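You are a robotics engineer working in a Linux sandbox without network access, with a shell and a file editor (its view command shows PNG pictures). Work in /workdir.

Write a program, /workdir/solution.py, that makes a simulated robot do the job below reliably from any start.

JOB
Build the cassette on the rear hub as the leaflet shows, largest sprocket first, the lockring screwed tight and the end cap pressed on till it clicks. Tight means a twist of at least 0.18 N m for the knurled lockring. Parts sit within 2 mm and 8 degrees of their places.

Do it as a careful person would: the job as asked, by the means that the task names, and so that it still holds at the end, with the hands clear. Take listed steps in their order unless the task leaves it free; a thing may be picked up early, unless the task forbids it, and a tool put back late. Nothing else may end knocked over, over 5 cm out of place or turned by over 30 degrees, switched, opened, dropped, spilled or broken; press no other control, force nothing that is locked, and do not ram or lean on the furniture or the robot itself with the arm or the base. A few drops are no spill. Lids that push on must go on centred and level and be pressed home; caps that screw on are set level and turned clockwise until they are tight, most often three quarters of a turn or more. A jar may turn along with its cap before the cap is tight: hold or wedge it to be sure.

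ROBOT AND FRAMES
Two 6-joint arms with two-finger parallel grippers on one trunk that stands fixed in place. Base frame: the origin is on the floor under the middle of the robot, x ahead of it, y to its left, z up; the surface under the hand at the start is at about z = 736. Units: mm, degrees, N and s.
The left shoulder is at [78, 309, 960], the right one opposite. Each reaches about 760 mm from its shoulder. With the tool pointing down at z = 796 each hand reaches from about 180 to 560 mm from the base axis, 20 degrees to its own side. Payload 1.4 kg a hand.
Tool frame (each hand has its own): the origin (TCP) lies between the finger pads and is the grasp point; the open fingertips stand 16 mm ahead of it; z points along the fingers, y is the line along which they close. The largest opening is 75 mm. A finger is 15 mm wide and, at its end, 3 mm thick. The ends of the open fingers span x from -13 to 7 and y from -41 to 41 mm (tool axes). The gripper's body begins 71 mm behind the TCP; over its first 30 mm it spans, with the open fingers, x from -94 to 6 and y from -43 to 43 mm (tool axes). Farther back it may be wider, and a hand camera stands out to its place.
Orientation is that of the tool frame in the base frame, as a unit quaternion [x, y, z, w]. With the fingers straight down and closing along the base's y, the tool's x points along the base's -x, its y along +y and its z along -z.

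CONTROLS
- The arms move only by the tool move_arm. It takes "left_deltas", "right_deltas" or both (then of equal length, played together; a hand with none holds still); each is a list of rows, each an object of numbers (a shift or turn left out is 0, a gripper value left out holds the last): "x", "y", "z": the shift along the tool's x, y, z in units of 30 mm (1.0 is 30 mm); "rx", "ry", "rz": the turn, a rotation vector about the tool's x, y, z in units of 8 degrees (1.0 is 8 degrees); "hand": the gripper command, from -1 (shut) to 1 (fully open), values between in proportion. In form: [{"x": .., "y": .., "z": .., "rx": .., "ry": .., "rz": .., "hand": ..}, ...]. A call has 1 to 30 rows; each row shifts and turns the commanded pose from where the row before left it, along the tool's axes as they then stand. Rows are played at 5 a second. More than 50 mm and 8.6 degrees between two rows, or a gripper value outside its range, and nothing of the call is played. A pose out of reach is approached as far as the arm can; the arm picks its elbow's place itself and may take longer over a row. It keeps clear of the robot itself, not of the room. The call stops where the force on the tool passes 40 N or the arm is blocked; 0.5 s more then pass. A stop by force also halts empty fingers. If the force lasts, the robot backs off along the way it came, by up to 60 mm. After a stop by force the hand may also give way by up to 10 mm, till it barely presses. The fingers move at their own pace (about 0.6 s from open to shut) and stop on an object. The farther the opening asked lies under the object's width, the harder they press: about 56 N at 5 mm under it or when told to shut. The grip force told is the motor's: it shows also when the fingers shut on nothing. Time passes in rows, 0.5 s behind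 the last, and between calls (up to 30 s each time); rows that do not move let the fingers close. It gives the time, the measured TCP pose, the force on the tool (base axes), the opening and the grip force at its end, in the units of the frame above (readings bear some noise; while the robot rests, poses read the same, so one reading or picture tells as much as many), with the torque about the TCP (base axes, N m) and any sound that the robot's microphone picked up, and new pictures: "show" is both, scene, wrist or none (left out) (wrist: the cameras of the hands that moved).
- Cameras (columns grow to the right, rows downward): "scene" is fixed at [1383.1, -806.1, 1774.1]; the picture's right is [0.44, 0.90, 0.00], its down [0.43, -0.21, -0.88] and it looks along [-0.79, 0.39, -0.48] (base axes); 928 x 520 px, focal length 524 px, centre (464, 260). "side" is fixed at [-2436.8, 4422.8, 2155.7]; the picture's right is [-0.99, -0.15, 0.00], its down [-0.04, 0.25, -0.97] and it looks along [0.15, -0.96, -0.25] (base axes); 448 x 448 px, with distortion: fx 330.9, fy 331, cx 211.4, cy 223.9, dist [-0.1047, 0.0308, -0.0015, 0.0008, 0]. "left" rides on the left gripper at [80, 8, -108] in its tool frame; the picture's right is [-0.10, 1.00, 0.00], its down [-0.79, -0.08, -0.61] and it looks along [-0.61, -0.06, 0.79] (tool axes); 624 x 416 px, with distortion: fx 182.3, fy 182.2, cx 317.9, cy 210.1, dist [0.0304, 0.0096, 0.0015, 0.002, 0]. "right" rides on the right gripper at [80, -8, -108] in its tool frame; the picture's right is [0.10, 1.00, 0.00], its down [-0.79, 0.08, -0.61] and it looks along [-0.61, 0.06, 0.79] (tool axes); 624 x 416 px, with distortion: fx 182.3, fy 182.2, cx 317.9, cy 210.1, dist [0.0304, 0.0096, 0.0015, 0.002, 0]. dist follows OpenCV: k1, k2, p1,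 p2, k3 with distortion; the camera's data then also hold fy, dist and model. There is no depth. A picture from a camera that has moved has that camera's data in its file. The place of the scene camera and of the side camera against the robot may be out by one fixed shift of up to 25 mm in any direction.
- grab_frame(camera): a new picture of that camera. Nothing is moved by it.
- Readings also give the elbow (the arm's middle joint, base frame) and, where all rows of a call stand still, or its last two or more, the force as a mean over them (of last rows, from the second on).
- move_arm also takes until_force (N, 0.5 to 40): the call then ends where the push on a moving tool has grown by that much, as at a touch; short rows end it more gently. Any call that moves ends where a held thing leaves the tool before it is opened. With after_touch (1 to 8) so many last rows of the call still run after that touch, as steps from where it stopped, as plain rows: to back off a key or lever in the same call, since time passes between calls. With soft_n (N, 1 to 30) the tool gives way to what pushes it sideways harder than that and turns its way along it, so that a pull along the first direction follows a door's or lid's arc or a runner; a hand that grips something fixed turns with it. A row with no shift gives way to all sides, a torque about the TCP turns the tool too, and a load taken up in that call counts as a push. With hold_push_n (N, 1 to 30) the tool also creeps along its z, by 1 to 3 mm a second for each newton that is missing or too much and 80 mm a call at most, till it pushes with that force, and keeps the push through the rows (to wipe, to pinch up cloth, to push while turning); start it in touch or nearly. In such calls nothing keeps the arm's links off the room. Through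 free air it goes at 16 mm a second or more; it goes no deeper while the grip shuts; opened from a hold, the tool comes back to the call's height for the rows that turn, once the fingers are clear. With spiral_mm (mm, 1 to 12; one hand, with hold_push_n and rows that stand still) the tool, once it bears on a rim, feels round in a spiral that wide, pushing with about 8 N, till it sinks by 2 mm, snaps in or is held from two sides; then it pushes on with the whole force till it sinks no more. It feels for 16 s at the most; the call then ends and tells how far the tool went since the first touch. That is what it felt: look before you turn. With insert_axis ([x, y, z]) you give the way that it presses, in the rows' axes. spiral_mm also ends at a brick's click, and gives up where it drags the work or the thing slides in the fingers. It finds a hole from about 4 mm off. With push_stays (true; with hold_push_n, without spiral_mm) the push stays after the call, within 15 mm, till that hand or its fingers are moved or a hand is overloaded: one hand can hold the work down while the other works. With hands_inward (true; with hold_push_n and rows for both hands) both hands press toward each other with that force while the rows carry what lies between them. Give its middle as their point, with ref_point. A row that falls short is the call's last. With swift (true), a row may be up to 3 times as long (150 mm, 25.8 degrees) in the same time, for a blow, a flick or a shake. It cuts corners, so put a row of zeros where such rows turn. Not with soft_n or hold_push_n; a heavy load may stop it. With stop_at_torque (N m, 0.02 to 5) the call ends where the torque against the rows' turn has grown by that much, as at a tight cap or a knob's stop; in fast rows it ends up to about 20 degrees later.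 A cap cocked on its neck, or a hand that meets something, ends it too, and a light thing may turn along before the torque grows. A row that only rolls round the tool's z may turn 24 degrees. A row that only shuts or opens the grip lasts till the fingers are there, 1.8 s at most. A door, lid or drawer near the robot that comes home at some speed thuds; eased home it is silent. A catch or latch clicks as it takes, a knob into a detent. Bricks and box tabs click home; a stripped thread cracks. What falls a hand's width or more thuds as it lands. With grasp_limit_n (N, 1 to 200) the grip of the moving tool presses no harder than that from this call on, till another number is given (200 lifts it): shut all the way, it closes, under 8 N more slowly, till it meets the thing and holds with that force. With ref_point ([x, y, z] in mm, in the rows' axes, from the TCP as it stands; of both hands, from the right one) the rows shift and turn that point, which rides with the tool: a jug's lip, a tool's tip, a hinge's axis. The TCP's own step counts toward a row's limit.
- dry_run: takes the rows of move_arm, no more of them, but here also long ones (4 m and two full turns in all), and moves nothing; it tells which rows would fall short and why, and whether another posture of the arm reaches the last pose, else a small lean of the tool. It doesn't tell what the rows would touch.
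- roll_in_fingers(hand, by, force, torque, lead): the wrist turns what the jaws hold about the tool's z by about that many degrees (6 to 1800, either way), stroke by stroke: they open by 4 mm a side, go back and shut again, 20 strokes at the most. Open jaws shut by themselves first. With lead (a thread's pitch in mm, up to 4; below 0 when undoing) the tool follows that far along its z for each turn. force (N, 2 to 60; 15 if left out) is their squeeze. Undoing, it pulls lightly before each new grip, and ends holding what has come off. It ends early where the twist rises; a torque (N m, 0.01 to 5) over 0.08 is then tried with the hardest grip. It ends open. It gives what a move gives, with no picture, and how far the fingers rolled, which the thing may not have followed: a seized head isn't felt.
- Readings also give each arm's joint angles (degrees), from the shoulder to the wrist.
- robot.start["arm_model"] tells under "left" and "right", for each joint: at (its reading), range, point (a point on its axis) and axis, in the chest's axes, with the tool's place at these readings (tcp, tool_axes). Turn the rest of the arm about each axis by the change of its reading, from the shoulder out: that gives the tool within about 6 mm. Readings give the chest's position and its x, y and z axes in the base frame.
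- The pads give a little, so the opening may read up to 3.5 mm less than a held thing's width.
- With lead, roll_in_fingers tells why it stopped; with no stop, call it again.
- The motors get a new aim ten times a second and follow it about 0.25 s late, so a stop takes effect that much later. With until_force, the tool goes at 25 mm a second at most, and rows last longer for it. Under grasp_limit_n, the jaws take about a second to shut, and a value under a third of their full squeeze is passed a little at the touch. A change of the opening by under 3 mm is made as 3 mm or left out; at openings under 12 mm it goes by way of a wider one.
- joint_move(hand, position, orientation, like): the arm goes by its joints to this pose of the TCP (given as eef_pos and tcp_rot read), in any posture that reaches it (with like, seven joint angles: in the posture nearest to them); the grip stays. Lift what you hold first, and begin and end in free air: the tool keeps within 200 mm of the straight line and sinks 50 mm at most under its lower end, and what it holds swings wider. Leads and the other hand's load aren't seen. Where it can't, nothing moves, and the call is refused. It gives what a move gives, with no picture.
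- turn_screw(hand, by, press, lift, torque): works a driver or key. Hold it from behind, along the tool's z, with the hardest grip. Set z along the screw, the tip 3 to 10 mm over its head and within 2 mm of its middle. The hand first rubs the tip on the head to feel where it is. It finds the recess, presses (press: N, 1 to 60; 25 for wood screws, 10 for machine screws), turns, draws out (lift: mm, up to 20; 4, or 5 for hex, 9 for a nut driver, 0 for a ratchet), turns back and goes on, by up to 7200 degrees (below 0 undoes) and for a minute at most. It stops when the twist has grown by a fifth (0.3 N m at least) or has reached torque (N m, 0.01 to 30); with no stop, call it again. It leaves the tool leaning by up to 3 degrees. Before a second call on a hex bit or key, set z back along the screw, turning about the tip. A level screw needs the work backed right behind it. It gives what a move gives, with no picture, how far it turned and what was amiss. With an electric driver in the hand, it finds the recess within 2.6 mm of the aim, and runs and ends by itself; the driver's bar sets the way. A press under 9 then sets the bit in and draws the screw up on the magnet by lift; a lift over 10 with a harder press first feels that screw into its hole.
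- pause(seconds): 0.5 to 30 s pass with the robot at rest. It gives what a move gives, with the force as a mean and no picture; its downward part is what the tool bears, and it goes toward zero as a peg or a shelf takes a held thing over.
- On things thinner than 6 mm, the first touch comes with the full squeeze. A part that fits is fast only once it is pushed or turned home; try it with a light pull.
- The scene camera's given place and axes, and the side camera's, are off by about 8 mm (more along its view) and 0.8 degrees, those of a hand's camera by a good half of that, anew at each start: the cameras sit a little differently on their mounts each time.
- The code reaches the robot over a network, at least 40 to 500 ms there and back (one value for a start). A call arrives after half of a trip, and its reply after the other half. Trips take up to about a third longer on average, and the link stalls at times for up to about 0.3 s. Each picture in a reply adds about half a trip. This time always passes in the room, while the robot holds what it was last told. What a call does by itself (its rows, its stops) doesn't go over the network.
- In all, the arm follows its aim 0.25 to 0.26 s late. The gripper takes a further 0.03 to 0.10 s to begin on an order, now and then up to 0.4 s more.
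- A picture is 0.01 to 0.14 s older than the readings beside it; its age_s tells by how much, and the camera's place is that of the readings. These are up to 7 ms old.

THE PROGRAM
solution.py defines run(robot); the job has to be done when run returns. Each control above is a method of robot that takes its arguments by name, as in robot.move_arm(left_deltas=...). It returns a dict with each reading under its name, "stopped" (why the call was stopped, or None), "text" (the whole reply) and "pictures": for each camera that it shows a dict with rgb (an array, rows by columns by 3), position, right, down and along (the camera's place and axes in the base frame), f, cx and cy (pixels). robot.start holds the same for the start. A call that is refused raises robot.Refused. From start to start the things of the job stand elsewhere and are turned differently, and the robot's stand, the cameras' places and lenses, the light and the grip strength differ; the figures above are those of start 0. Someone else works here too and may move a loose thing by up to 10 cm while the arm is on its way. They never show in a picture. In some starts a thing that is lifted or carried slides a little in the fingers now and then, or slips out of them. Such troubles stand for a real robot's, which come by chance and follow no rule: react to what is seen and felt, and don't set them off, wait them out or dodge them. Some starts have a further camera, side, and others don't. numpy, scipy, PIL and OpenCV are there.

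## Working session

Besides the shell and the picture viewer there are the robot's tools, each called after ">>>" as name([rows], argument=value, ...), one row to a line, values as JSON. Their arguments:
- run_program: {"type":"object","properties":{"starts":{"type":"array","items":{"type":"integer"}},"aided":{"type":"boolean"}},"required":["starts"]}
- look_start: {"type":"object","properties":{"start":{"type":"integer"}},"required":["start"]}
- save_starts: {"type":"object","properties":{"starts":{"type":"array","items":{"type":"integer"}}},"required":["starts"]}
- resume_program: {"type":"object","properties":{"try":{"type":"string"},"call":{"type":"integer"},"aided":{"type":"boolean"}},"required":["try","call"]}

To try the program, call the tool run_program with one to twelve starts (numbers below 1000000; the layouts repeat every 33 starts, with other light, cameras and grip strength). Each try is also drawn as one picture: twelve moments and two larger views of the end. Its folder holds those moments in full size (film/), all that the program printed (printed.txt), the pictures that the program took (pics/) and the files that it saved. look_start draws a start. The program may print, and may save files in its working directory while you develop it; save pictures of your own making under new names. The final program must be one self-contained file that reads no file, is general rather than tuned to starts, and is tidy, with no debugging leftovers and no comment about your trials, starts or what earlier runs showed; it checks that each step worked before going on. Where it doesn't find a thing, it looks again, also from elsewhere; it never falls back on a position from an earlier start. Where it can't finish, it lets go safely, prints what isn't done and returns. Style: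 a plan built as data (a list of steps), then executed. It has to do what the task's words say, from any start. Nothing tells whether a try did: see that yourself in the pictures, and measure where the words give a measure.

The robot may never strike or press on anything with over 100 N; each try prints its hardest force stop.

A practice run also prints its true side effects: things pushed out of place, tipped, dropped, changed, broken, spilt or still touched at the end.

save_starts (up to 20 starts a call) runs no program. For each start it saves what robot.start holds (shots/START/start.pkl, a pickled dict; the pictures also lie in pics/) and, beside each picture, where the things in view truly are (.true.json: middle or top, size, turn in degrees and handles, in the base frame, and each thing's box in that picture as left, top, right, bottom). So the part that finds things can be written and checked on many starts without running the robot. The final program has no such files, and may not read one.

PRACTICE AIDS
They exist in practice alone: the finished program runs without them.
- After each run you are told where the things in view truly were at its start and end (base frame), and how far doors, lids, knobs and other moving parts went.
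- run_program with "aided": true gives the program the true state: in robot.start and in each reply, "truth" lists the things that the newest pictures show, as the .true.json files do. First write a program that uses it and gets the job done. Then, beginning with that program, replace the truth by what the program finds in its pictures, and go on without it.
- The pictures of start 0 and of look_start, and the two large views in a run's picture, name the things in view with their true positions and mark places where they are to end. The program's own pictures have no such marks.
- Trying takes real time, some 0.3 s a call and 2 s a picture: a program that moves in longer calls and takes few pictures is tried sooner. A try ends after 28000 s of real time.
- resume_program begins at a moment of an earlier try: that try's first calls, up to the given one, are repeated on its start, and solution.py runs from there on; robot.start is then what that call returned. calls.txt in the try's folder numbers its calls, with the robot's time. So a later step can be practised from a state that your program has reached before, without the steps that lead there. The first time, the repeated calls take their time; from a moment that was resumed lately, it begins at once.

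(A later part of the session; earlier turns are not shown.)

```bash
cd /workdir; cat src/p5.py
```

```text
# ------------------------------------------------------------------- the job

TRIES = 7
OVER = 186.0        # height at which parts are brought over the axle
CARRY = 40.0        # height at which parts are carried over the board
GOOD_PART = 0.5
GENTLE = 30         # N of squeeze where only the very tips of the fingers hold
STROKE = 45.0       # the lockring is turned from this many degrees one side to as many the other
TIGHT = 0.35        # N m beyond the drag of the joints; much more would turn the stand along


class Grasp:
    """A hand's hold on a part, with the fingertips reaching by depth under the pinched line.

    The grip is the part's pose in the tool frame; yaw is how it is to be turned on the hub.
    """

    def __init__(self, arm, part, pinch, tilt, depth, yaw):
        self.arm, self.part, self.depth, self.yaw = arm, part, depth, yaw
        self.width, self.play, self.shallow = pinch.width, pinch.play, depth < 2.5
        sin, cos = np.sin(np.radians(tilt)), np.cos(np.radians(tilt))
        end = min(11, depth / (sin + 1e-6))
        slant = (depth - end * sin) / (sin + cos)
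        pad = Pose(FINGERTIP - np.array([end + slant, 0, depth / cos + slant]) / 2)
        self.planned = pad @ Pose(pinch.middle, pointing(pinch.heading, tilt)).inverse()
        self.grip = self.taken = self.planned

    def at(self, place, turned=0.0):
        """The hand's pose that holds the part level at a place.  Only a small swing is made up for."""
        swing = (self.grip - self.planned)[4]
        grip = self.grip + np.r_[0, 0, 0, 0, np.clip(swing, -5, 5) - swing, 0]
        return Pose(place, turn((self.yaw + turned) * UP)) @ grip.inverse()

    def at_hub(self, height, turned=0.0):
        return self.at(height * UP, turned)

    def arc(self, height, end):
        """Poses that turn the part about the hub's axis from where it is."""
        turned = self.turned
        return [self.at_hub(height, a) for a in np.linspace(turned, end, int(abs(end - turned) / 6) + 2)[1:]]

    @property
    def turned(self):
        return wrap((self.arm.hand @ self.grip).yaw - self.yaw)

    @property
    def height(self):
        return (self.arm.hand @ self.grip).p[2]

    @property
    def holds(self):
        return max(1, self.width - self.play - 3.7) < self.arm.gap < self.width + 1

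    def close(self):
        """Squeeze the part; gently if only the very tips have it, or they would ride up on it."""
        self.arm.open(self.width - self.play - 10, grasp_limit_n=GENTLE if self.shallow else 200)


def note(*a):
    pass


class Job:
    def __init__(self, robot):
        self.robot, self.reply, self.heard = robot, robot.start, []
        self.arms = [Arm(self, side) for side in SIGN]
        self.parts, self.board, self.built = make_parts(), make_board(), [make_hub()]
        self.scene = self.board + self.built + list(self.parts.values())
        self.top, self.carried = SHOULDER, None

    def other(self, arm):
        return self.arms[arm is self.arms[0]]

    # ---- seeing

    def survey(self, arm):
        """Find the board, from several places if need be.  The first survey calibrates the camera."""
        posts = np.array([post.pose.p + POST_TOP * UP for post in self.board[1:-2]])
        picture = arm.picture()
        axes = Rotation.from_matrix(np.array([picture[name] for name in ("right", "down", "along")]).T)
        nominal = arm.reading.inverse() @ Pose(picture["position"], axes.as_matrix())
        shots = [] if arm.mount else [(picture, arm.gap)]
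        arm.belief, arm.slack, arm.covariance = np.zeros(10), np.zeros(6), None
        for x, y, heading, tilt in ((330, 240, -15, 8), (400, 200, -25, 12), (290, 300, 0, 15), (380, 330, -40, 15)):
            arm.move(Pose((x, y * arm.sign, 1000), pointing(heading * arm.sign, tilt)))
            picture = arm.picture()
            if shots:
                shots.append((picture, arm.gap))
                arm.mount, support = fit_mount(shots, nominal)
                note("mount", arm.side, support, arm.mount - nominal)
            view = View(picture, arm.reading @ arm.mount)
            view.cover(arm.reading, arm.gap)
            best = Fit(None, 0.0)
            for view.camera in find_board(view, posts, 765):
                for doubt in (spread(6, 1.5), spread(2, 0.5)):
                    view.camera, support = fit_camera(view, self.scene, view.camera.p * [0, 0.7, 0], doubt, self.built)
                if support > best.support:
                    best = Fit(view.camera, support)
            note("survey", arm.side, view, best.support)
            if best.support > 0.56:
                arm.learn(best.pose @ arm.mount.inverse())
                arm.move(self.rest(arm))
                return
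        raise Failed("the board was not found")

    def look(self, arm, unsure=()):
        """Take a picture, and find from it where the hand truly is."""
        if arm.covariance is None:
            raise Failed("the board has not been found yet")
        other = self.other(arm)
        for limit in (4, np.inf):
            hand = arm.hand
            view = View(arm.picture(), hand @ arm.mount)
            view.cover(hand, arm.gap)
            if (view.camera.inverse()(other.hand(GRIPPER_BODY))[:, 2] > 0).any():
                view.cover(other.hand, other.gap)
            for widen in (1.3, 3, 6):
                view.camera = hand @ arm.mount
                view.camera, support = fit_camera(view, self.scene, hand.p, widen * arm.doubt(), unsure)
                if support > GOOD_SCENE:
                    break
            seen = view.camera @ arm.mount.inverse()
            note("look", arm.side, view, support, seen - hand)
            surprise = np.linalg.norm(seen.p - hand.p)
            if support > GOOD_SCENE - 0.07 * (surprise < 2.5) and surprise < limit:
                arm.learn(seen)
                return view
            self.reply = self.robot.pause(seconds=0.5)
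        raise Failed("the board is not where it was")

    def find_in_hand(self, grasp):
        """Look where a held part is; it may have slid or swung between the pads."""
        arm, part = grasp.arm, grasp.part
        if not grasp.holds:
            raise Failed(f"the {part.name} slipped out of the fingers")
        part.pose = arm.hand @ grasp.grip
        views = [self.look(eye, [part]) for eye in (arm, self.other(arm))]
        taken, (x, y, z) = arm.hand @ grasp.taken, arm.hand.R.T
        modes = np.c_[np.r_[x, 0, 0, 0], np.r_[z, 0, 0, 0], bool(part.teeth) * np.r_[0, 0, 0, UP],
                      part.flat * np.r_[np.cross(UP, np.radians(y)) * part.height / 2, y]]
        play = 0.4 if part.teeth else 0.12
        firm, swung, slid = (play, play, 1, 0), (play / 2, play / 2, 1, 6), (3.5, 3.5, 2, 6)
        cases = [(taken, firm, 0), (taken, swung, 0.02), (taken, slid, 0.06), (part.pose, swung, 0.025)]
        fits = [fit_things(views, [part], pose, modes * sizes, self.scene) for pose, sizes, _ in cases]
        best = np.argmax([found.support - surprise - 0.007 * np.linalg.norm(found.pose.p - taken.p)
                          for found, (_, _, surprise) in zip(fits, cases)])
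        part.pose = fits[best].pose
        note("held", part, views, [f.support for f in fits], best, (part.pose - Pose(R=turn(part.pose.yaw * UP)))[:5],
             wrap(part.pose.yaw - 30, 60) * bool(part.teeth), "slip", arm.hand.inverse() @ part.pose - grasp.taken)
        grasp.grip = arm.hand.inverse() @ part.pose
        grasp.taken = Pose(grasp.taken.p, grasp.grip.R)
        return views

    def height_on_hub(self, part, expected):
        """Look how high a part sits on the hub."""
        part.pose = Pose(expected * UP, turn(part.pose.yaw * UP))
        views = [self.look(arm, [part]) for arm in self.arms]
        found = fit_things(views, [part], part.pose, spread((0.3, 0.3, 2), (0.3, 0.3, bool(part.teeth))), self.scene)
        note("seated", part, views, found.support, found.pose - part.pose)
        if found.support < 0.4:
            raise Failed(f"the {part.name} is not to be seen on the hub")
        return found.pose.p[2]

    def find_hub(self):
        """The stand is loose on the board: look where it is, and keep the frame's origin on it."""
        views = [self.look(arm, self.built) for arm in self.arms]
        for places in ([HUB], itertools.product(range(-108, 109, 12), range(-108, 109, 12), [0])):
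            found = best_of(fit_things(views, self.built, Pose(place), spread((4, 4, 0), (0, 0, 5)), self.scene)
                            for place in places)
            note("hub", views, found.support, found.pose)
            if found.support > GOOD_SCENE:
                break
        else:
            raise Failed("the hub was not found")
        if np.linalg.norm(found.pose - Pose()) > 2:
            for thing in self.scene:
                if thing not in self.built:
                    thing.pose = found.pose.inverse() @ thing.pose
            for part in self.parts.values():
                part.post = found.pose.inverse()(part.post)
            for arm in self.arms:
                arm.reframe(found.pose)

    def viewpoint(self, place, aside):
        """The arm and the pose that give the steepest close view of a place, from one side."""
        options = []
        for arm, share, back, height, tilt in itertools.product(
                self.arms, (1, 0.5), (-30, 0, 40, 80, 120), (85, 120, 160, 200), range(-5, 46, 5)):
            heading = arm.heading_to(place) + share * aside
            pose = Pose(place + polar(-back, heading, height), pointing(heading, tilt))
            sight = place - pose(arm.mount.p)
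            if arm.sign * place[1] > -40 and 0.22 < -unit(sight) @ pose.R[:, 0] < 0.7:
                options.append(((1 + share) * sight[2] / (sight @ sight), arm, pose))
        for _, arm, pose in sorted(options, key=lambda option: option[0]):
            if min(arm.margin(pose), self.room(pose, FULL_GAP), self.apart(arm, pose)) > 15:
                return arm, pose
        arm = self.arms[int(place[1] < 0)]
        return arm, self.rest(arm)

    def look_for(self, part, place, guess):
        """Look at a place from two sides, and fit the part in whatever pose it shows."""
        views = []
        for aside in (-28, 28):
            arm, pose = self.viewpoint(place, aside)
            self.travel(arm, pose, FULL_GAP)
            views.append(self.look(arm, [part]))
            self.travel(arm, self.rest(arm))
        guesses = [guess]
        if np.hypot(*place[:2]) < 15 and place[2] > SHOULDER - 5:
            guesses += [Pose(height * UP) for height in np.arange(self.top, AXLE_TOP, 6)]
            guesses += [Pose(137 * UP, turn(polar(28, angle))) for angle in range(0, 360, 60)]
        else:
            taken = np.array([other.pose.p for other in self.parts.values() if other is not part])
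            guesses += likely_poses(views, part, place, taken)
        fits = [fit_stray(views, part, guess, self.scene) for guess in guesses]
        # On its post a part's edges lie too near those of the post to count as evidence.
        if np.linalg.norm(part.post - place) < 120:
            on_post = fit_things(views, [part], Pose(part.post, guess.R), spread((1, 1, 0), (0, 0, 10)), self.scene)
            if on_post.support > GOOD_PART + 0.05:
                fits.append(on_post)
        found = best_of(fits)
        # A sprocket's teeth fit in many ways, its notches in only one of them.
        turns = [found.pose @ Pose(R=turn(angle * UP)) for angle in np.arange(0, 359, 360 / max(part.teeth, 1))]
        found = Fit(best_of(fit_things(views, [part], pose, spread(0.3, 0.5), self.scene) for pose in turns).pose, found.support)
        note("stray", part, views, place, sorted(round(f.support, 2) for f in fits)[-4:], found.pose.p, found.pose.lean)
        return found

    def locate(self, part):
        """Find a part again: first round where it was last, then all over the board."""
        last, best = part.pose, Fit(None, 0.0)
        places = [last.p * [1, 1, 0], (self.top + 15) * UP]
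        places += [np.array([x, y, 0.0]) for x in (-85, 75) for y in (-270, -110, 110, 270)]
        for count, place in enumerate(sorted(places, key=lambda place: np.linalg.norm(place - last.p))):
            found = self.look_for(part, place, last)
            if found.support > 0.4:
                best = best_of([best, self.look_for(part, found.pose.p, found.pose)])
            if best.support > 0.56 - 0.01 * count:
                part.pose = best.pose
                return
        raise Failed(f"the {part.name} was not found")

    # ---- planning

    def rest(self, arm, aside=215):
        for x in range(-110, 0, 15):
            place = np.array([x, aside * arm.sign, 200])
            pose = Pose(place, pointing(0.6 * arm.heading_to(place), 25))
            if arm.margin(pose) > 35:
                break
        return pose

    def room(self, hand, gap):
        """How far the gripper stays from the hub, its stand and the board."""
        centres, radii = gripper_balls(hand, gap)
        hub = np.maximum(np.hypot(*centres[:, :2].T) - 36, centres[:, 2] - AXLE_TOP)
        stand = np.linalg.norm(np.maximum(abs(centres) - STAND[2], 0), axis=1)
        return (np.minimum(np.minimum(hub, stand), centres[:, 2] + 5) - radii).min()

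    def apart(self, arm, hand):
        """How much farther a hand stays from the other one than the robot demands."""
        other = self.other(arm)
        return distance_to(gripper_balls(other.hand, other.gap), hand, arm.gap) - 22

    def finger_room(self, hand, grasp):
        """How far the fingers' ends stay from the stand, the board, the posts and the other parts as they close."""
        ends = hand(np.concatenate(both_fingers(FINGER_END, grasp.width + 2) + both_fingers(FINGER_END, grasp.width + 10)))
        discs = [(part.post, 19, 3) for part in self.parts.values() if part.flat or part is not grasp.part]
        discs += [(part.pose.p, part.radius, part.height) for part in self.parts.values()
                  if part not in self.built + [grasp.part]]
        apart = [np.maximum(np.hypot(*(ends - centre)[:, :2].T) - radius, ends[:, 2] - centre[2] - height)
                 for centre, radius, height in discs]
        return min(np.min(apart), (abs(ends) - STAND[2]).max(1).min(), ends[:, 2].min() - min(0, grasp.part.pose.p[2]) + 3)

    def plan_grasp(self, part, depth, place, pinches):
        """The most upright grasp that reaches both the part and the place to which it is to go."""
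        options = []
        for arm, tilt, pinch in itertools.product(self.arms, range(0, 61, 5), pinches):
            axes, to_place = part.pose.R @ turn(pinch.heading * UP), arm.heading_to(place)
            off = wrap(bearing(axes[:, 0]) - arm.heading_to(part.pose.p))
            if abs(off) < 100 and min(arm.sign * part.pose.p[1], arm.sign * place[1]) > -60:
                keyed = part.teeth and not place[:2].any()
                for yaw in np.arange(RIB_YAW, 360, RIB_PITCH) if keyed else [to_place - pinch.heading]:
< truncated lines 283-364 >
...       def corners(pose):
            high = pose.raised(max(0, 195 - pose.p[2]))
            aside = pose + np.array([0, 100 * arm.sign, 30, 0, 0, 0])
            return [high] if np.hypot(*pose.p[:2]) < 50 else [pose, high, aside]

        def trouble(way):
            return sum(0.1 - min(0, self.room(pose, widest) - 8, arm.margin(pose), self.apart(arm, pose))
                       for pose in along(way))
        widest = max(arm.gap, gap or 0)
        ways = [(arm.hand, a, b, goal) for a in corners(arm.hand) for b in corners(goal)]
        arm.move(*min(ways, key=trouble)[1:], gap=gap)

    def make_way(self, arm):
        other = self.other(arm)
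        self.travel(other, self.rest(other, 300))

    def take_hold(self, grasp):
        """Close the fingers on a part.  If it lies flat on a surface, their tips go down on that."""
        arm, part, gap, depth = grasp.arm, grasp.part, grasp.width + 10, grasp.depth
        self.travel(arm, (part.pose @ grasp.grip.inverse()).raised(45), gap)
        view = self.look(arm, [part])
        found = fit_things([view], [part], part.pose, spread((1, 1, 0), (0, 0, 2 * bool(part.teeth))), self.scene)
        note("onpost", part, [view], found.support, found.pose - part.pose)
        if found.support < GOOD_PART:
            raise Failed(f"the {part.name} is not where it was")
        part.pose = found.pose
        pick, press = part.pose @ grasp.grip.inverse(), 4 * grasp.shallow
        arm.move(pick.raised(depth + 6), step=15)
        self.look(arm)
        arm.settle(pick.raised(depth + 6), (0.7, 0.7, 1.5), 3)
        for _ in range(4):
            arm.move(pick.raised(press), step=4)
            arm.settle(pick.raised(press), 0.9)
            if press:
                arm.push(Pose(pick.p - press * (UP + 0.4 * np.cross(pick.R[:, 1], UP)), pick.R), step=2)
            grasp.close()
            self.look(arm)
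            off = arm.hand.p - pick.p
            note("closed", arm.gap, grasp.width, arm.read("grip_force"), arm.hand - pick)
            if grasp.holds and (grasp.shallow or np.linalg.norm(off) < 1 + depth / 4):
                grasp.grip = arm.hand.inverse() @ part.pose
                grasp.grip.p[1] = grasp.planned.p[1]
                self.carried, grasp.taken = grasp, grasp.grip
                return
            arm.open(gap)
        raise Failed(f"the {part.name} could not be gripped")

    def carry(self, grasp, route):
        grasp.arm.move(grasp.arm.hand.raised(10))
        grasp.arm.move(*route, step=30)

    def fetch(self, part, depth):
        """Bring a part over the axle, with the fingertips that deep under the line of the grip."""
        grasp = self.plan_grasp(part, depth, FREEHUB_TOP * UP, part.pinches())
        route = self.route_to(grasp, FREEHUB_TOP * UP)
        self.travel(grasp.arm, self.rest(grasp.arm))
        self.watch(self.other(grasp.arm), route + [route[-1].raised(-70)], grasp.width + 10)
        self.take_hold(grasp)
        self.carry(grasp, route)
        views = self.find_in_hand(grasp)
        hub = fit_things(views, self.built, Pose(), spread((1, 1, 0), 0), self.scene)
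        note("hubseen", hub.support, hub.pose.p)
        if hub.support < 0.4 or np.linalg.norm(hub.pose.p) > 2:
            raise Failed("the hub is not where it was")
        return grasp

    def put_back(self, grasp):
        """Lay a held part on its post."""
        arm, part = grasp.arm, grasp.part
        grasp.yaw += max(range(-60, 61, 15), key=lambda a: min(25, arm.margin(grasp.at(part.post, a))) - abs(a) / 20)
        self.carry(grasp, self.route_to(grasp, part.post))
        for height in (16, 5 if part.flat else 12):
            self.find_in_hand(grasp)
            arm.settle(grasp.at(part.post + height * UP), (0.5, 0.5, 1.5))
        arm.push(grasp.at(part.post), step=2)
        self.let_go(grasp, 40)

    def draw_out(self, part):
        """Hook the shut fingertips into a part's bore and draw it off whatever it lies on."""
        tip = part.pose.p - (0.5 + part.pose.lean / 6) * UP
        away = 40 * unit((part.pose.R[:, 2] + unit(tip) / 5) * [1, 1, 0])
        options = []
        for arm, aside, lean, toward in itertools.product(self.arms, range(-90, 91, 30), (20, 35, 50), range(0, 360, 45)):
            axes = turn(polar(lean, toward)) @ pointing(arm.heading_to(tip) + aside, 0)
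            lowest = min(FINGER_END @ axes.T, key=lambda point: point[2])
            hook, end = Pose(tip - lowest, axes), Pose(tip - lowest + away, axes)
            margin = min(map(arm.margin, (hook, hook.raised(35), end, end.raised(35))))
            room = min(self.room(hook, 0), self.room(hook.raised(35), 0)) + 5
            options.append((min(margin, room, 60 + arm.sign * tip[1], 15) - lean / 10, arm, hook, end))
        clearance, arm, hook, end = max(options, key=lambda option: option[0])
        note("drawn", arm.side, clearance, hook.lean)
        if clearance > -5:
            self.make_way(arm)
            self.travel(arm, end.raised(35), 0)
            self.look(arm, [part])
            arm.move(hook.raised(30))
            arm.settle(hook.raised(15), 1.5)
            arm.push(hook, end, step=4, until_force=12)
            arm.move(arm.hand.raised(35))

    def tidy(self, part):
        """Pick up a flat part that has gone astray, and lay it on the nearest free post."""
        free = [other.post for other in self.built[1:] + [part]]
        part.post = min(free, key=lambda post: np.linalg.norm(post - part.pose.p))
        depth, pinches = 4, part.pinches()
        if not part.near(HUB, 15):
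            lift = part.radius * np.sin(np.radians(part.pose.lean)) if part.pose.lean > 5 else 0
            depth, pinches = min(depth, part.height / 2 + lift), pinches + part.wall_pinches()
        grasp = self.plan_grasp(part, depth, part.post, pinches)
        self.make_way(grasp.arm)
        self.take_hold(grasp)
        self.put_back(grasp)

    def start_on_shaft(self, grasp, mouth, low, offset):
        """Try to get a held part onto the shaft that it meets at the height mouth.

        The offset varies what is seen least well: a sprocket's turn, or a ring's distance.
        """
        arm, part = grasp.arm, grasp.part
        arm.move(grasp.at_hub(mouth + 4), step=15)
        for _ in range(3):
            arm.settle(grasp.at_hub(mouth + 3), (0.5, 0.5, 2), 4)
            self.find_in_hand(grasp)
            if np.hypot(*part.pose.p[:2]) < 0.8 and abs(grasp.turned) < 1:
                break
        aside = np.r_[arm.hand.R[:, 1], 0, 0, 0]
        ahead, around = np.r_[np.cross(aside[:3], UP), 0, 0, 0], np.r_[0, 0, 0, UP]
        wanted = offset * (3 * around if part.teeth else ahead)
        loops = [2 * np.cos(a) * ahead + np.sin(a) * aside + 2 * np.sin(1.5 * a) * around for a in np.arange(2, 14)]
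        nudge = -0.5 * ahead
        for attempt, wiggle in enumerate(([], [], loops)):
            middle = grasp.at_hub(low - 1) + (wanted + nudge)
            arm.push(*[middle + twist for twist in wiggle], middle, step=1.5)
            self.find_in_hand(grasp)
            note("entry", attempt, part.pose.p, part.pose.lean, low)
            highest = grasp.height + 17 * np.sin(np.radians(part.pose.lean))
            if highest < max(mouth - 1.8, low + 0.8) and part.near(HUB, 2 + abs(offset)):
                return True
            # A hand that is held up gives way forward as well.
            nudge = 0.5 * (wanted - (part.pose - Pose())) * [1, 1, 0, 0, 0, 0] - 0.4 * (grasp.height - low) * ahead
        return False

    def thread(self, grasp, mouth, release):
        """Put a held part on the shaft, and bring it down to the height release."""
        low = max(release, mouth - 4)
        for offset in (0, 0, -1, 1, -2):
            if self.start_on_shaft(grasp, mouth, low, offset):
                goal = grasp.arm.hand.raised(release - grasp.height)
                if release == low or not grasp.arm.push(goal, step=4, until_force=15) or grasp.height < low - 5:
                    return
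        raise Failed(f"the {grasp.part.name} does not go on")

    def let_go(self, grasp, rise):
        grasp.arm.open(grasp.width + 10)
        if self.carried:
            self.carried, grasp.part.pose = None, grasp.arm.hand @ grasp.grip
        grasp.arm.move(grasp.arm.hand.raised(rise))

    def regrip(self, grasp):
        """Swing back and take the lockring anew, with the fingertips clear of the teeth under it."""
        arm, part = grasp.arm, grasp.part
        arm.move(*grasp.arc(self.top + 9, STROKE))
        part.pose.p[2] = self.height_on_hub(part, part.pose.p[2])
        low, high = self.top + 2.6, part.pose.p[2] + part.height - 1.8
        goal = grasp.at_hub(0, STROKE)
        goal = goal.raised((low + high) / 2 - goal(FINGERTIP)[2])
        for _ in range(5):
            arm.move(goal, step=2)
            arm.settle(goal, (1.5, 1.5, (high - low) / 3))
            grasp.close()
            note("regrip", low, arm.hand(FINGERTIP)[2], high)
            if grasp.holds and low < arm.hand(FINGERTIP)[2] < high:
                return
            self.let_go(grasp, 4)
        raise Failed("the lockring could not be gripped")

    def twist(self, grasp, drag):
        """Turn the lockring by one stroke; tell whether it got tight.  Free strokes add to drag."""
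        arm, height = grasp.arm, grasp.height
        path = grasp.arc(height - 1.5, -STROKE) + [grasp.at_hub(height + 1, -STROKE)]
        if not arm.push(*path, stop_at_torque=0.25):
            drag.append(arm.read("moment")[2])
            return False
        twists = []
        for turned in grasp.turned - np.arange(3, 19, 3):
            arm.push(grasp.at_hub(height + 1, turned))
            twists.append(arm.read("moment")[2] - np.median(drag))
            if sum(twist > TIGHT for twist in twists) == 2:
                break
        note("twists", twists, np.median(drag))
        return sorted(twists)[-2] > 0.7 * TIGHT

    # ---- the steps of the plan

    def stack(self, part):
        if not (part.near(HUB, 3) and part.pose.p[2] < self.top + 1.5):
            if not part.near(part.post, 6) or part.pose.lean > 10:
                self.tidy(part)
                self.locate(part)
            grasp = self.fetch(part, np.clip(FREEHUB_TOP - self.top + part.height / 2 - 2.5, 3.5, 7))
            fingertips = -grasp.grip.inverse()(FINGERTIP)[2]
            self.thread(grasp, FREEHUB_TOP, self.top + max(0, fingertips - 3 * bool(part.teeth)))
            self.let_go(grasp, OVER - grasp.height)
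        if self.height_on_hub(part, self.top) > self.top + 1.5:
            raise Failed(f"the {part.name} did not go all the way down")
        self.built.append(part)
        self.top += part.height

    def screw_on(self, part):
        if not part.near(HUB, 3):
            grasp = self.fetch(part, 3.5)
            self.thread(grasp, AXLE_TOP + 5, self.top + 4)
            self.let_go(grasp, OVER - grasp.height)
        grasp, drag = self.plan_turning(part), [0.1]
        self.withdraw()
        grasp.arm.move(grasp.at_hub(AXLE_TOP + 12), gap=grasp.width + 10)
        self.look(grasp.arm)
        grasp.arm.move(grasp.at_hub(self.top + 14), step=10)
        for _ in range(25):
            self.regrip(grasp)
            tight = self.twist(grasp, drag)
            grasp.arm.open(grasp.width + 10)
            if tight:
                break
        self.withdraw()
        self.find_hub()
        if self.height_on_hub(part, self.top) > self.top + 1.7 or not tight:
            raise Failed("the lockring is not tight on the sprockets")
        self.built.append(part)

    def press_on(self, part):
        if part.near(HUB, 3):
            grasp = self.plan_grasp(part, 6, part.pose.p, part.pinches())
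            self.take_hold(grasp)
        else:
            grasp, self.heard = self.fetch(part, 6), []
            self.thread(grasp, AXLE_TOP, CAP_SEAT + 2)
        arm, lean = grasp.arm, np.zeros(6)
        for depth in range(3, 60, 4):
            goal = grasp.at_hub(CAP_SEAT - depth)
            stopped = arm.push(goal + lean, step=2)
            lean[3:] += 0.4 * (goal - arm.hand)[3:]
            clicked = any("snap" in sound or "click" in sound for sound in self.heard)
            if clicked or stopped or arm.read("ft_force")[2] > 34:
                break
        arm.push(grasp.at_hub(CAP_SEAT), step=6)
        self.let_go(grasp, 30)
        if self.height_on_hub(part, CAP_SEAT) > CAP_SEAT + 2 or not clicked:
            raise Failed("the end cap did not click home")
        self.built.append(part)

    # ---- carrying out the plan

    def withdraw(self):
        """Put down what is held, and take both hands clear of the work."""
        grasp = self.carried
        if grasp:
            grasp.part.pose = grasp.arm.hand @ grasp.grip
            if grasp.holds and not (grasp.part.near(HUB, 3) and grasp.height < self.top + 5):
                self.put_back(grasp)
            else:
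                self.let_go(grasp, 5)
        for arm in sorted(self.arms, key=lambda arm: np.hypot(*arm.hand.p[:2])):
            if arm.read("grip_force") > 5:
                arm.open(arm.gap + 12)
            if arm.hand.p[2] < 60:
                arm.move(arm.hand.raised(45))
            self.travel(arm, self.rest(arm))

    def take_stock(self, part):
        """Find out afresh how things stand."""
        if all(arm.covariance is not None for arm in self.arms):
            self.withdraw()
        for arm in self.arms:
            try:
                self.look(arm, self.built + [part])
            except Failed:
                self.survey(arm)
        self.find_hub()

    def attempt(self, step, again):
        part = self.parts[step.part]
        if again or step is PLAN[0]:
            self.take_stock(part)
        if again:
            self.locate(part)
        try:
            getattr(self, step.action)(part)
        except OutOfReach:
            if again and not part.near(HUB, 15):
                self.draw_out(part)
            raise

    def do(self, step):
        for count in range(TRIES):
            try:
                return self.attempt(step, again=count > 0)
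            except (Failed, self.robot.Refused) as trouble:
                print(f"{step.part}, attempt {count + 1}: {trouble}")
                note("!!", trouble)
        raise Failed(f"the {step.part} could not be fitted")


def run(robot):
    job = Job(robot)
    try:
        for step in PLAN:
            job.do(step)
    except Failed as trouble:
        missing = [step.part for step in PLAN if job.parts[step.part] not in job.built]
        print(f"Stopped: {trouble}.  Not done: {', '.join(missing)}.")
    else:
        print("The cassette is built, the lockring is tight and the end cap has clicked on.")
    for _ in range(TRIES):
        try:
            return job.withdraw()
        except (Failed, robot.Refused) as trouble:
            print(f"Clearing the hands: {trouble}")
```

```bash
cd /workdir; sed -n 280,368p src/p5.py
```

```text
            if abs(off) < 100 and min(arm.sign * part.pose.p[1], arm.sign * place[1]) > -60:
                keyed = part.teeth and not place[:2].any()
                for yaw in np.arange(RIB_YAW, 360, RIB_PITCH) if keyed else [to_place - pinch.heading]:
                    cost = abs(tilt - (15 if depth > 3 else 20)) + (off / 9) ** 2 + (wrap(pinch.heading + yaw - to_place) / 5) ** 2
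                    cost += (50 * axes[2, 1]) ** 2 + 5 * pinch.play
                    options.append((cost, arm, pinch, tilt, yaw))
        options.sort(key=lambda option: option[0])
        upright = [option for option in options if option[3] <= 45]
        for demand, (_, arm, pinch, tilt, yaw) in [*itertools.product((1, 0.3), upright), *itertools.product([0.2], options)]:
            grasp = Grasp(arm, part, pinch, tilt, depth, yaw)
            pick, put = part.pose @ grasp.grip.inverse(), grasp.at(place)
            if ((part.near(HUB, 15) or self.room(pick, pinch.width + 10) > 18 * demand - 8)
                    and arm.margin(put) > 25 * demand and self.finger_room(pick, grasp) > demand
                    and min(map(arm.margin, (pick, pick.raised(45), put.raised(45)))) > 12 * demand):
                note("grasp", part.name, arm.side, "tilt", tilt)
                return grasp
        raise OutOfReach(f"no way to take the {part.name}")

    def plan_turning(self, part):
        """The most upright grasp with which a whole stroke can be turned at the hub."""
        for tilt, arm in itertools.product(range(15, 56, 5), self.arms):
            grasp = Grasp(arm, part, part.pinches()[0], tilt, 3.5, arm.heading_to(HUB) + 9)
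            if min(arm.margin(grasp.at_hub(self.top + 14, turned)) for turned in (-STROKE - 18, STROKE)) > 12:
                note("grasp", part.name, arm.side, "tilt", tilt)
                return grasp
        raise Failed(f"no way to turn the {part.name}")

    def route(self, grasp, start, goal):
        """Hand poses that carry a part from one pose to another: low, and round the other parts."""
        if start.p[2] > goal.p[2]:
            return self.route(grasp, goal, start)[::-1]
        grid = itertools.product((-120, -95, -55, -5, 40, 90), grasp.arm.sign * np.arange(-25, 250, 45), [CARRY])
        ways = np.array([[start.p, via, stage, (*stage[:2], goal.p[2]), goal.p]
                         for via, stage in itertools.product(grid, repeat=2)])
        legs = np.diff(ways, axis=1)
        points = ways[:, :-1] + np.linspace(0.05, 0.95, 10)[:, None, None, None] * legs
        risk = np.ones(points.shape[:-1])
        below = [(self.built[0], 62, 2)] + [(post, 19, 0.5) for post in self.board[1:]]
        below += [(part, part.radius, 3) for part in self.parts.values() if part not in self.built + [grasp.part]]
        for thing, radius, weight in below:
            apart = np.linalg.norm((points - thing.pose.p)[..., :2], axis=-1) - radius - grasp.part.radius
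            risk += weight * np.clip(0.5 - apart / 16, 0, 1)
        risk *= points[..., 2] * np.linalg.norm(legs, axis=-1)
        turns = [turn(share * (goal - start)[3:]) @ start.R for share in (0, 0.5, 1, 1, 1)]

        def clearance(hand):
            return min(self.room(hand, grasp.width), grasp.arm.margin(hand), 9)
        least = min(clearance(pose @ grasp.grip.inverse()) for pose in (start, goal))
        for leeway, way in itertools.product((1, 9), ways[np.argsort(risk.sum((0, 2)))]):
            hands = [Pose(p, R) @ grasp.grip.inverse() for p, R in zip(way, turns)]
            if all(clearance(hand) > least - leeway for hand in along(hands)):
                note("route", way[1:3, :2])
                return hands
        raise Failed(f"no way to carry the {grasp.part.name}")

    def route_to(self, grasp, place):
        """The route from over where a part is to over a place."""
        pose = grasp.part.pose
        start, goal = (np.r_[p[:2], max(CARRY, p[2] + 20) if p[2] < 90 else OVER] for p in (pose.p, place))
        axes = pose.R if start[2] < OVER else turn(pose.yaw * UP)
        return self.route(grasp, Pose(start, axes), grasp.at(goal) @ grasp.grip)

    def watch(self, eye, way, gap):
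        """Bring a hand's camera to where it sees the hub's top from the side of the working hand."""
        target, best = FREEHUB_TOP * UP, (np.inf, None)
        balls = [np.concatenate(column) for column in zip(*(gripper_balls(hand, gap) for hand in along(way)))]
        first = bearing(-way[-1].R[:, 0])
        options = itertools.product(range(20, 91, 10), (160, 180, 210, 240), (30, 42), (10, 20, 30, 40))
        for azimuth, distance, aside, tilt in options:
            cost = distance / abs(np.sin(np.radians(azimuth * eye.sign + first))) + tilt / 2 - aside / 2
            if cost >= best[0]:
                continue
            axes = pointing((aside - azimuth) * eye.sign, tilt)
            camera = target - polar(0.93 * distance, -azimuth * eye.sign, -0.37 * distance)
            pose = Pose(camera - axes @ eye.mount.p, axes)
            if distance_to(balls, pose, 20) > 24 and self.room(pose, 20) > 25 and eye.margin(pose) > 12:
                best = (cost, pose, azimuth, distance, aside, tilt)
        note("watch", best[0], best[2:])
        self.travel(eye, best[1] or self.rest(eye), 20)

    # ---- handling

    def travel(self, arm, goal, gap=None):
        """Move an empty hand: straight, or over or round the hub where that is in the way."""
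        def corners(pose):
            high = pose.raised(max(0, 195 - pose.p[2]))
            aside = pose + np.array([0, 100 * arm.sign, 30, 0, 0, 0])
            return [high] if np.hypot(*pose.p[:2]) < 50 else [pose, high, aside]
```

```bash
cd /workdir/dev; ls; cat build.py tail.py; cat x_time.py; cat x_ramp.py; ls ../runs | tail -40
```

```text
D.json
__pycache__
ba.py
base0.py
build.py
calf.py
cals.py
cs.py
dv.py
e1.py
e2.py
e3.py
e4.py
e40.py
e41.py
e42.py
e43.py
e44.py
e45.py
e46.py
e47.py
e5.py
e6.py
e7.py
ed.py
em.py
en.py
fl.py
fp.py
hl.py
id.py
kin.py
kin0.py
lm.py
mont.py
pl.py
rc.py
reach.py
sd.py
st.py
sv.py
t1.py
t10.py
t11.py
t12.py
t13.py
t14.py
t15.py
t16.py
t2.py
t20.py
t21.py
t22.py
t23.py
t24.py
t25.py
t26.py
t27.py
t28.py
t29.py
t3.py
t4.py
t5.py
t6.py
t7.py
t8.py
t9.py
tail.py
tplan.py
tplan2.py
views.pkl
vis0.py
vis1.py
x_clamp.py
x_data.py
x_drop.py
x_dry.py
x_floor.py
x_id.py
x_id2.py
x_l.py
x_ramp.py
x_slip.py
x_th.py
x_time.py
x_undo.py
import sys,glob
src=''.join(open(f).read() for f in sorted(glob.glob('/workdir/src/p[0-9].py')))
a=sys.argv[1:]
if a[:1]!=['final']:
    first,last=(int(a[0]),int(a[1])) if a else (0,16)
    state=glob.glob(f'/workdir/runs/{a[2]}/state{first}.pkl')[0] if len(a)>2 else None
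    src+=open('/workdir/dev/tail.py').read()+f'FIRST,LAST,STATE={first},{last},{state!r}\n'
    for f in a[3:]: src+=open(f).read()
open('/workdir/solution.py','w').write(src); compile(src,'s','exec')


# ======================= development tail
import pickle as _pk, os as _os, time as _time, traceback as _tb
cv2.setNumThreads(1)
np.set_printoptions(precision=2, suppress=True, linewidth=250)
class _Dev:
    log = None; n = 0; calls = 0; truth = None; job = None
def _fmt(x):
    if isinstance(x, View): return '#%d' % x.id
    if isinstance(x, Part): return x.name
    if isinstance(x, Pose): return str(x - Pose())
    if isinstance(x, (float, np.floating)): return '%.2f' % x
    if isinstance(x, (list, tuple)): return '(' + ','.join(_fmt(y) for y in x) + ')'
    if isinstance(x, np.ndarray): return '[' + ' '.join('%.1f' % y for y in x.ravel()) + ']'
    return str(x)
def _w(s):
    with open('log.txt', 'a') as f: f.write(s + '\n')
def note(*a):
    extra = ''
    if a[0] in ('seated', 'press', 'hub') and _Dev.truth and _Dev.job.top > 141:
        extra = ' ' + ' '.join('%s%s/%d/%d' % (t['name'][:4], [int(x) for x in t['centre']], t['yaw'], t['tilt']) for t in _Dev.truth if t['centre'][2] > 850 and t['name'][:4] in ('elev', 'knur', 'axle')).replace(', ', ',')
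    _w(' '.join(_fmt(x) for x in a) + extra)
    views = [x for x in a if isinstance(x, View)] + [y for x in a if isinstance(x, list) for y in x if isinstance(y, View)]
    job = _Dev.job
    if views and job:
        part = next((x.name for x in a if isinstance(x, Part)), None)
        rec = dict(tag=a[0], text=' '.join(_fmt(x) for x in a), part=part, views=[(v.id, v.camera.p, v.camera.R, np.packbits(v.covered)) for v in views],
                   poses={n: (p.pose.p, p.pose.R) for n, p in job.parts.items()}, truth=_Dev.truth, board=(job.board[0].pose.p, job.board[0].pose.R),
                   hands={r.side: (r.hand.p, r.hand.R, r.gap) for r in job.arms})
        with open('notes.pkl', 'ab') as f: _pk.dump(rec, f)
_vinit = View.__init__
def _vi(self, picture, camera):
    _vinit(self, picture, camera); self.id = picture.get('id', -1)
View.__init__ = _vi
_jinit = Job.__init__
def _ji(self, robot):
    _jinit(self, robot); _Dev.job = self
Job.__init__ = _ji
class _Robot:
    def __init__(s, r): s.r = r; s.start = r.start; s.Refused = r.Refused
    def __getattr__(s, name):
        def call(**k):
            o = getattr(s.r, name)(**k); _Dev.calls += 1
            for c, p in (o.get('pictures') or {}).items():
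                p['id'] = _Dev.n; _os.makedirs('raw', exist_ok=True)
                _pk.dump({**p, 'rgb': cv2.imencode('.png', p['rgb'])[1], 'cam': c}, open('raw/%d.pkl' % _Dev.n, 'wb')); _Dev.n += 1
                _Dev.truth = o.get('truth')
            if name != 'grab_frame':
                h = 'left' if 'left_deltas' in k or k.get('hand') == 'left' else 'right'; rows = k.get(h + '_deltas', [])
                extra = [l for l in o['text'].split('\n') if not l.startswith(('left_', 'right_', 'time', 'chest', 'left joints', 'right joints')) and l.strip()]
                _w('   c%d t%.0f %s %dr %s p%s F%s M%s g%.1f/%.0f %s %s' % (_Dev.calls, o['time'], h[0], len(rows), {a: b for a, b in k.items() if 'deltas' not in a} or '',
                   _fmt(np.array(o[h + '_eef_pos'])), _fmt(np.array(o[h + '_ft_force'])), o[h + '_moment'], o[h + '_finger_gap'], o[h + '_grip_force'], o['stopped'] or '', ' '.join(extra)[:300]))
            return o
        return call
def _save(job, k):
    _pk.dump(dict(calls=_Dev.calls, top=job.top, board=(job.board[0].pose.p, job.board[0].pose.R), poses={n: (p.pose.p, p.pose.R) for n, p in job.parts.items()}, posts={n: p.post for n, p in job.parts.items()},
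                  arms=[(a.belief, a.slack, a.covariance, a.mount.p, a.mount.R) for a in job.arms]), open('state%d.pkl' % k, 'wb'))
    _w('== step %d %s after call %d cpu %.0f' % (k, PLAN0[k].part if k < 16 else '', _Dev.calls, _time.process_time()))
def _load(job, path):
    d = _pk.load(open(path, 'rb')); job.top = d['top']; _Dev.calls = d['calls']
    for n, v in d['poses'].items(): job.parts[n].pose = Pose(*v)
    for n, v in d.get('posts', {}).items(): job.parts[n].post = v
    job.built += [job.parts[s.part] for s in PLAN0[:FIRST]]
    for t in job.board: t.pose = Pose(*d.get('board', ())) @ t.pose
    if 'board' not in d:
        job.top = SHOULDER
        for p in job.built[1:]: p.pose.p[2] = job.top; job.top += p.height
    for a, v in zip(job.arms, d['arms']): a.belief, a.slack, a.covariance = v[:3]; a.mount = Pose(*v[3:])
PLAN0 = list(PLAN)
def _wrapstep(name):
    f = getattr(Job, name)
    def g(self, part):
        k = [s.part for s in PLAN0].index(part.name)
        if not _os.path.exists('state%d.pkl' % k): _save(self, k)
        try: return f(self, part)
        except Exception as e:
            _w('!! %r' % e + ('' if isinstance(e, Failed) else _tb.format_exc())); raise
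    setattr(Job, name, g)
for _n in ('stack', 'screw_on', 'press_on'): _wrapstep(_n)
_run = run
def run(robot):
    PLAN[:] = PLAN0[FIRST:LAST]
    if STATE:
        _sv = Job.survey
        def sv(self, arm):
            if arm is self.arms[1]: _load(self, STATE); Job.survey = _sv
        Job.survey = sv
    try: _run(_Robot(robot))
    except Exception as e:
        _w('!!! %r' % e + ('' if isinstance(e, Failed) else _tb.format_exc()))
        _save(_Dev.job, 99); _snap(_Dev.job)
def _snap(job):
    try:
        for a in job.arms:
            if a.hand.p[2] < 215 and (a.read('grip_force') < 5 or a.gap < 5): a.move(a.hand.raised(215 - a.hand.p[2]))
        for a in job.arms:
            if a.read('grip_force') > 5 and a.gap > 5: continue
            a.move(job.rest(a)); job.look(a)
            for y in (110, 260):
                a.move(Pose((-10, y * a.sign, 190 if y < 150 else 120), pointing(0, 10))); job.look(a)
            a.move(job.rest(a))
    except Exception as e: _w('snap %r' % e)

def _z(job,arm):
    T=job.robot.r.grab_frame(camera=job.other(arm).side);D={t['name'][:4]:t for t in T['truth']}
    return 'H' if D['thir']['centre'][2]>878.5 else '_'
def _run(robot):
    global STROKE
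    job=Job(robot);part=job.parts['lockring'];job.take_stock(part)
    g=job.plan_turning(part);arm=g.arm
    arm.move(g.at_hub(AXLE_TOP + 12), gap=g.width + 10);job.look(arm);arm.move(g.at_hub(job.top + 14), step=10)
    def series(tag,n,dt):
        s=''
        for _ in range(n): s+=_z(job,arm);job.reply=job.robot.r.pause(seconds=dt)
        note('R',tag,s,job.reply['time'])
    STROKE=-45
    for i in range(2):
        job.regrip(g);arm.push(*g.arc(g.height+1,45));series('held',12,1);arm.open(g.width+10);series('open',12,1)
    arm.move(arm.hand.raised(40));series('away',16,2);arm.move(g.at_hub(job.top + 14,45), step=10)
    STROKE=45;job.regrip(g);h=g.height;s=''
    for a in range(40,-46,-5): arm.push(g.at_hub(h-1.5,a));s+=_z(job,arm)
    note('R turning',s);job.let_go(g,40)

def _yaws(job,arm):
    T=job.robot.r.grab_frame(camera=job.other(arm).side)['truth'];D={t['name'][:4]:t for t in T}
    z=''.join('%d'%((t['centre'][2]+sum(t['foot_top_z']))%5) for t in sorted(T,key=lambda t:t['centre'][2]) if t['centre'][2]>800 and ('sprocket' in t['name'] or t['name'][:4]=='free' or t['name'][:4]=='thin' and t['centre'][2]>D['thir']['centre'][2]))
    return 'L%d s%d T%d,%d z%s k%d'%(D['knur']['yaw'],D['free']['yaw'],D['elev']['yaw'],D['twel']['yaw'],z,(D['knur']['centre'][2]+sum(D['knur']['foot_top_z']))%10)
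def _run(robot):
    global STROKE
    job=Job(robot);part=job.parts['lockring'];job.take_stock(part)
    g=job.plan_turning(part);arm=g.arm
    arm.move(g.at_hub(AXLE_TOP + 12), gap=g.width + 10);job.look(arm);arm.move(g.at_hub(job.top + 14), step=10)
    STROKE=0;job.regrip(g);h,t0=g.height,g.turned
    note('R start',_yaws(job,arm))
    for a,dz in SEQ:
        arm.push(g.at_hub(h+1+dz,t0-a))
        note('R %d %.1f M%.2f F%.0f'%(a,t0-g.turned,arm.read('moment')[2],arm.read('ft_force')[2]),_yaws(job,arm))
    arm.open(g.width+10);job.withdraw();note('R end',_yaws(job,arm))
027_start7
027_start89
028_start0
028_start21
028_start35
028_start48
028_start7
028_start89
029_start0
029_start21
029_start35
029_start46
029_start7
029_start89
030_start21
030_start46
031_start13
031_start24
031_start39
032_start13
032_start89
033_start300
033_start301
033_start302
033_start303
033_start305
033_start306
033_start307
033_start308
033_start311
033_start312
033_start313
033_start314
034_start305
035_start307
036_start305
037_start305
038_start307
039_start307
040_start307
```

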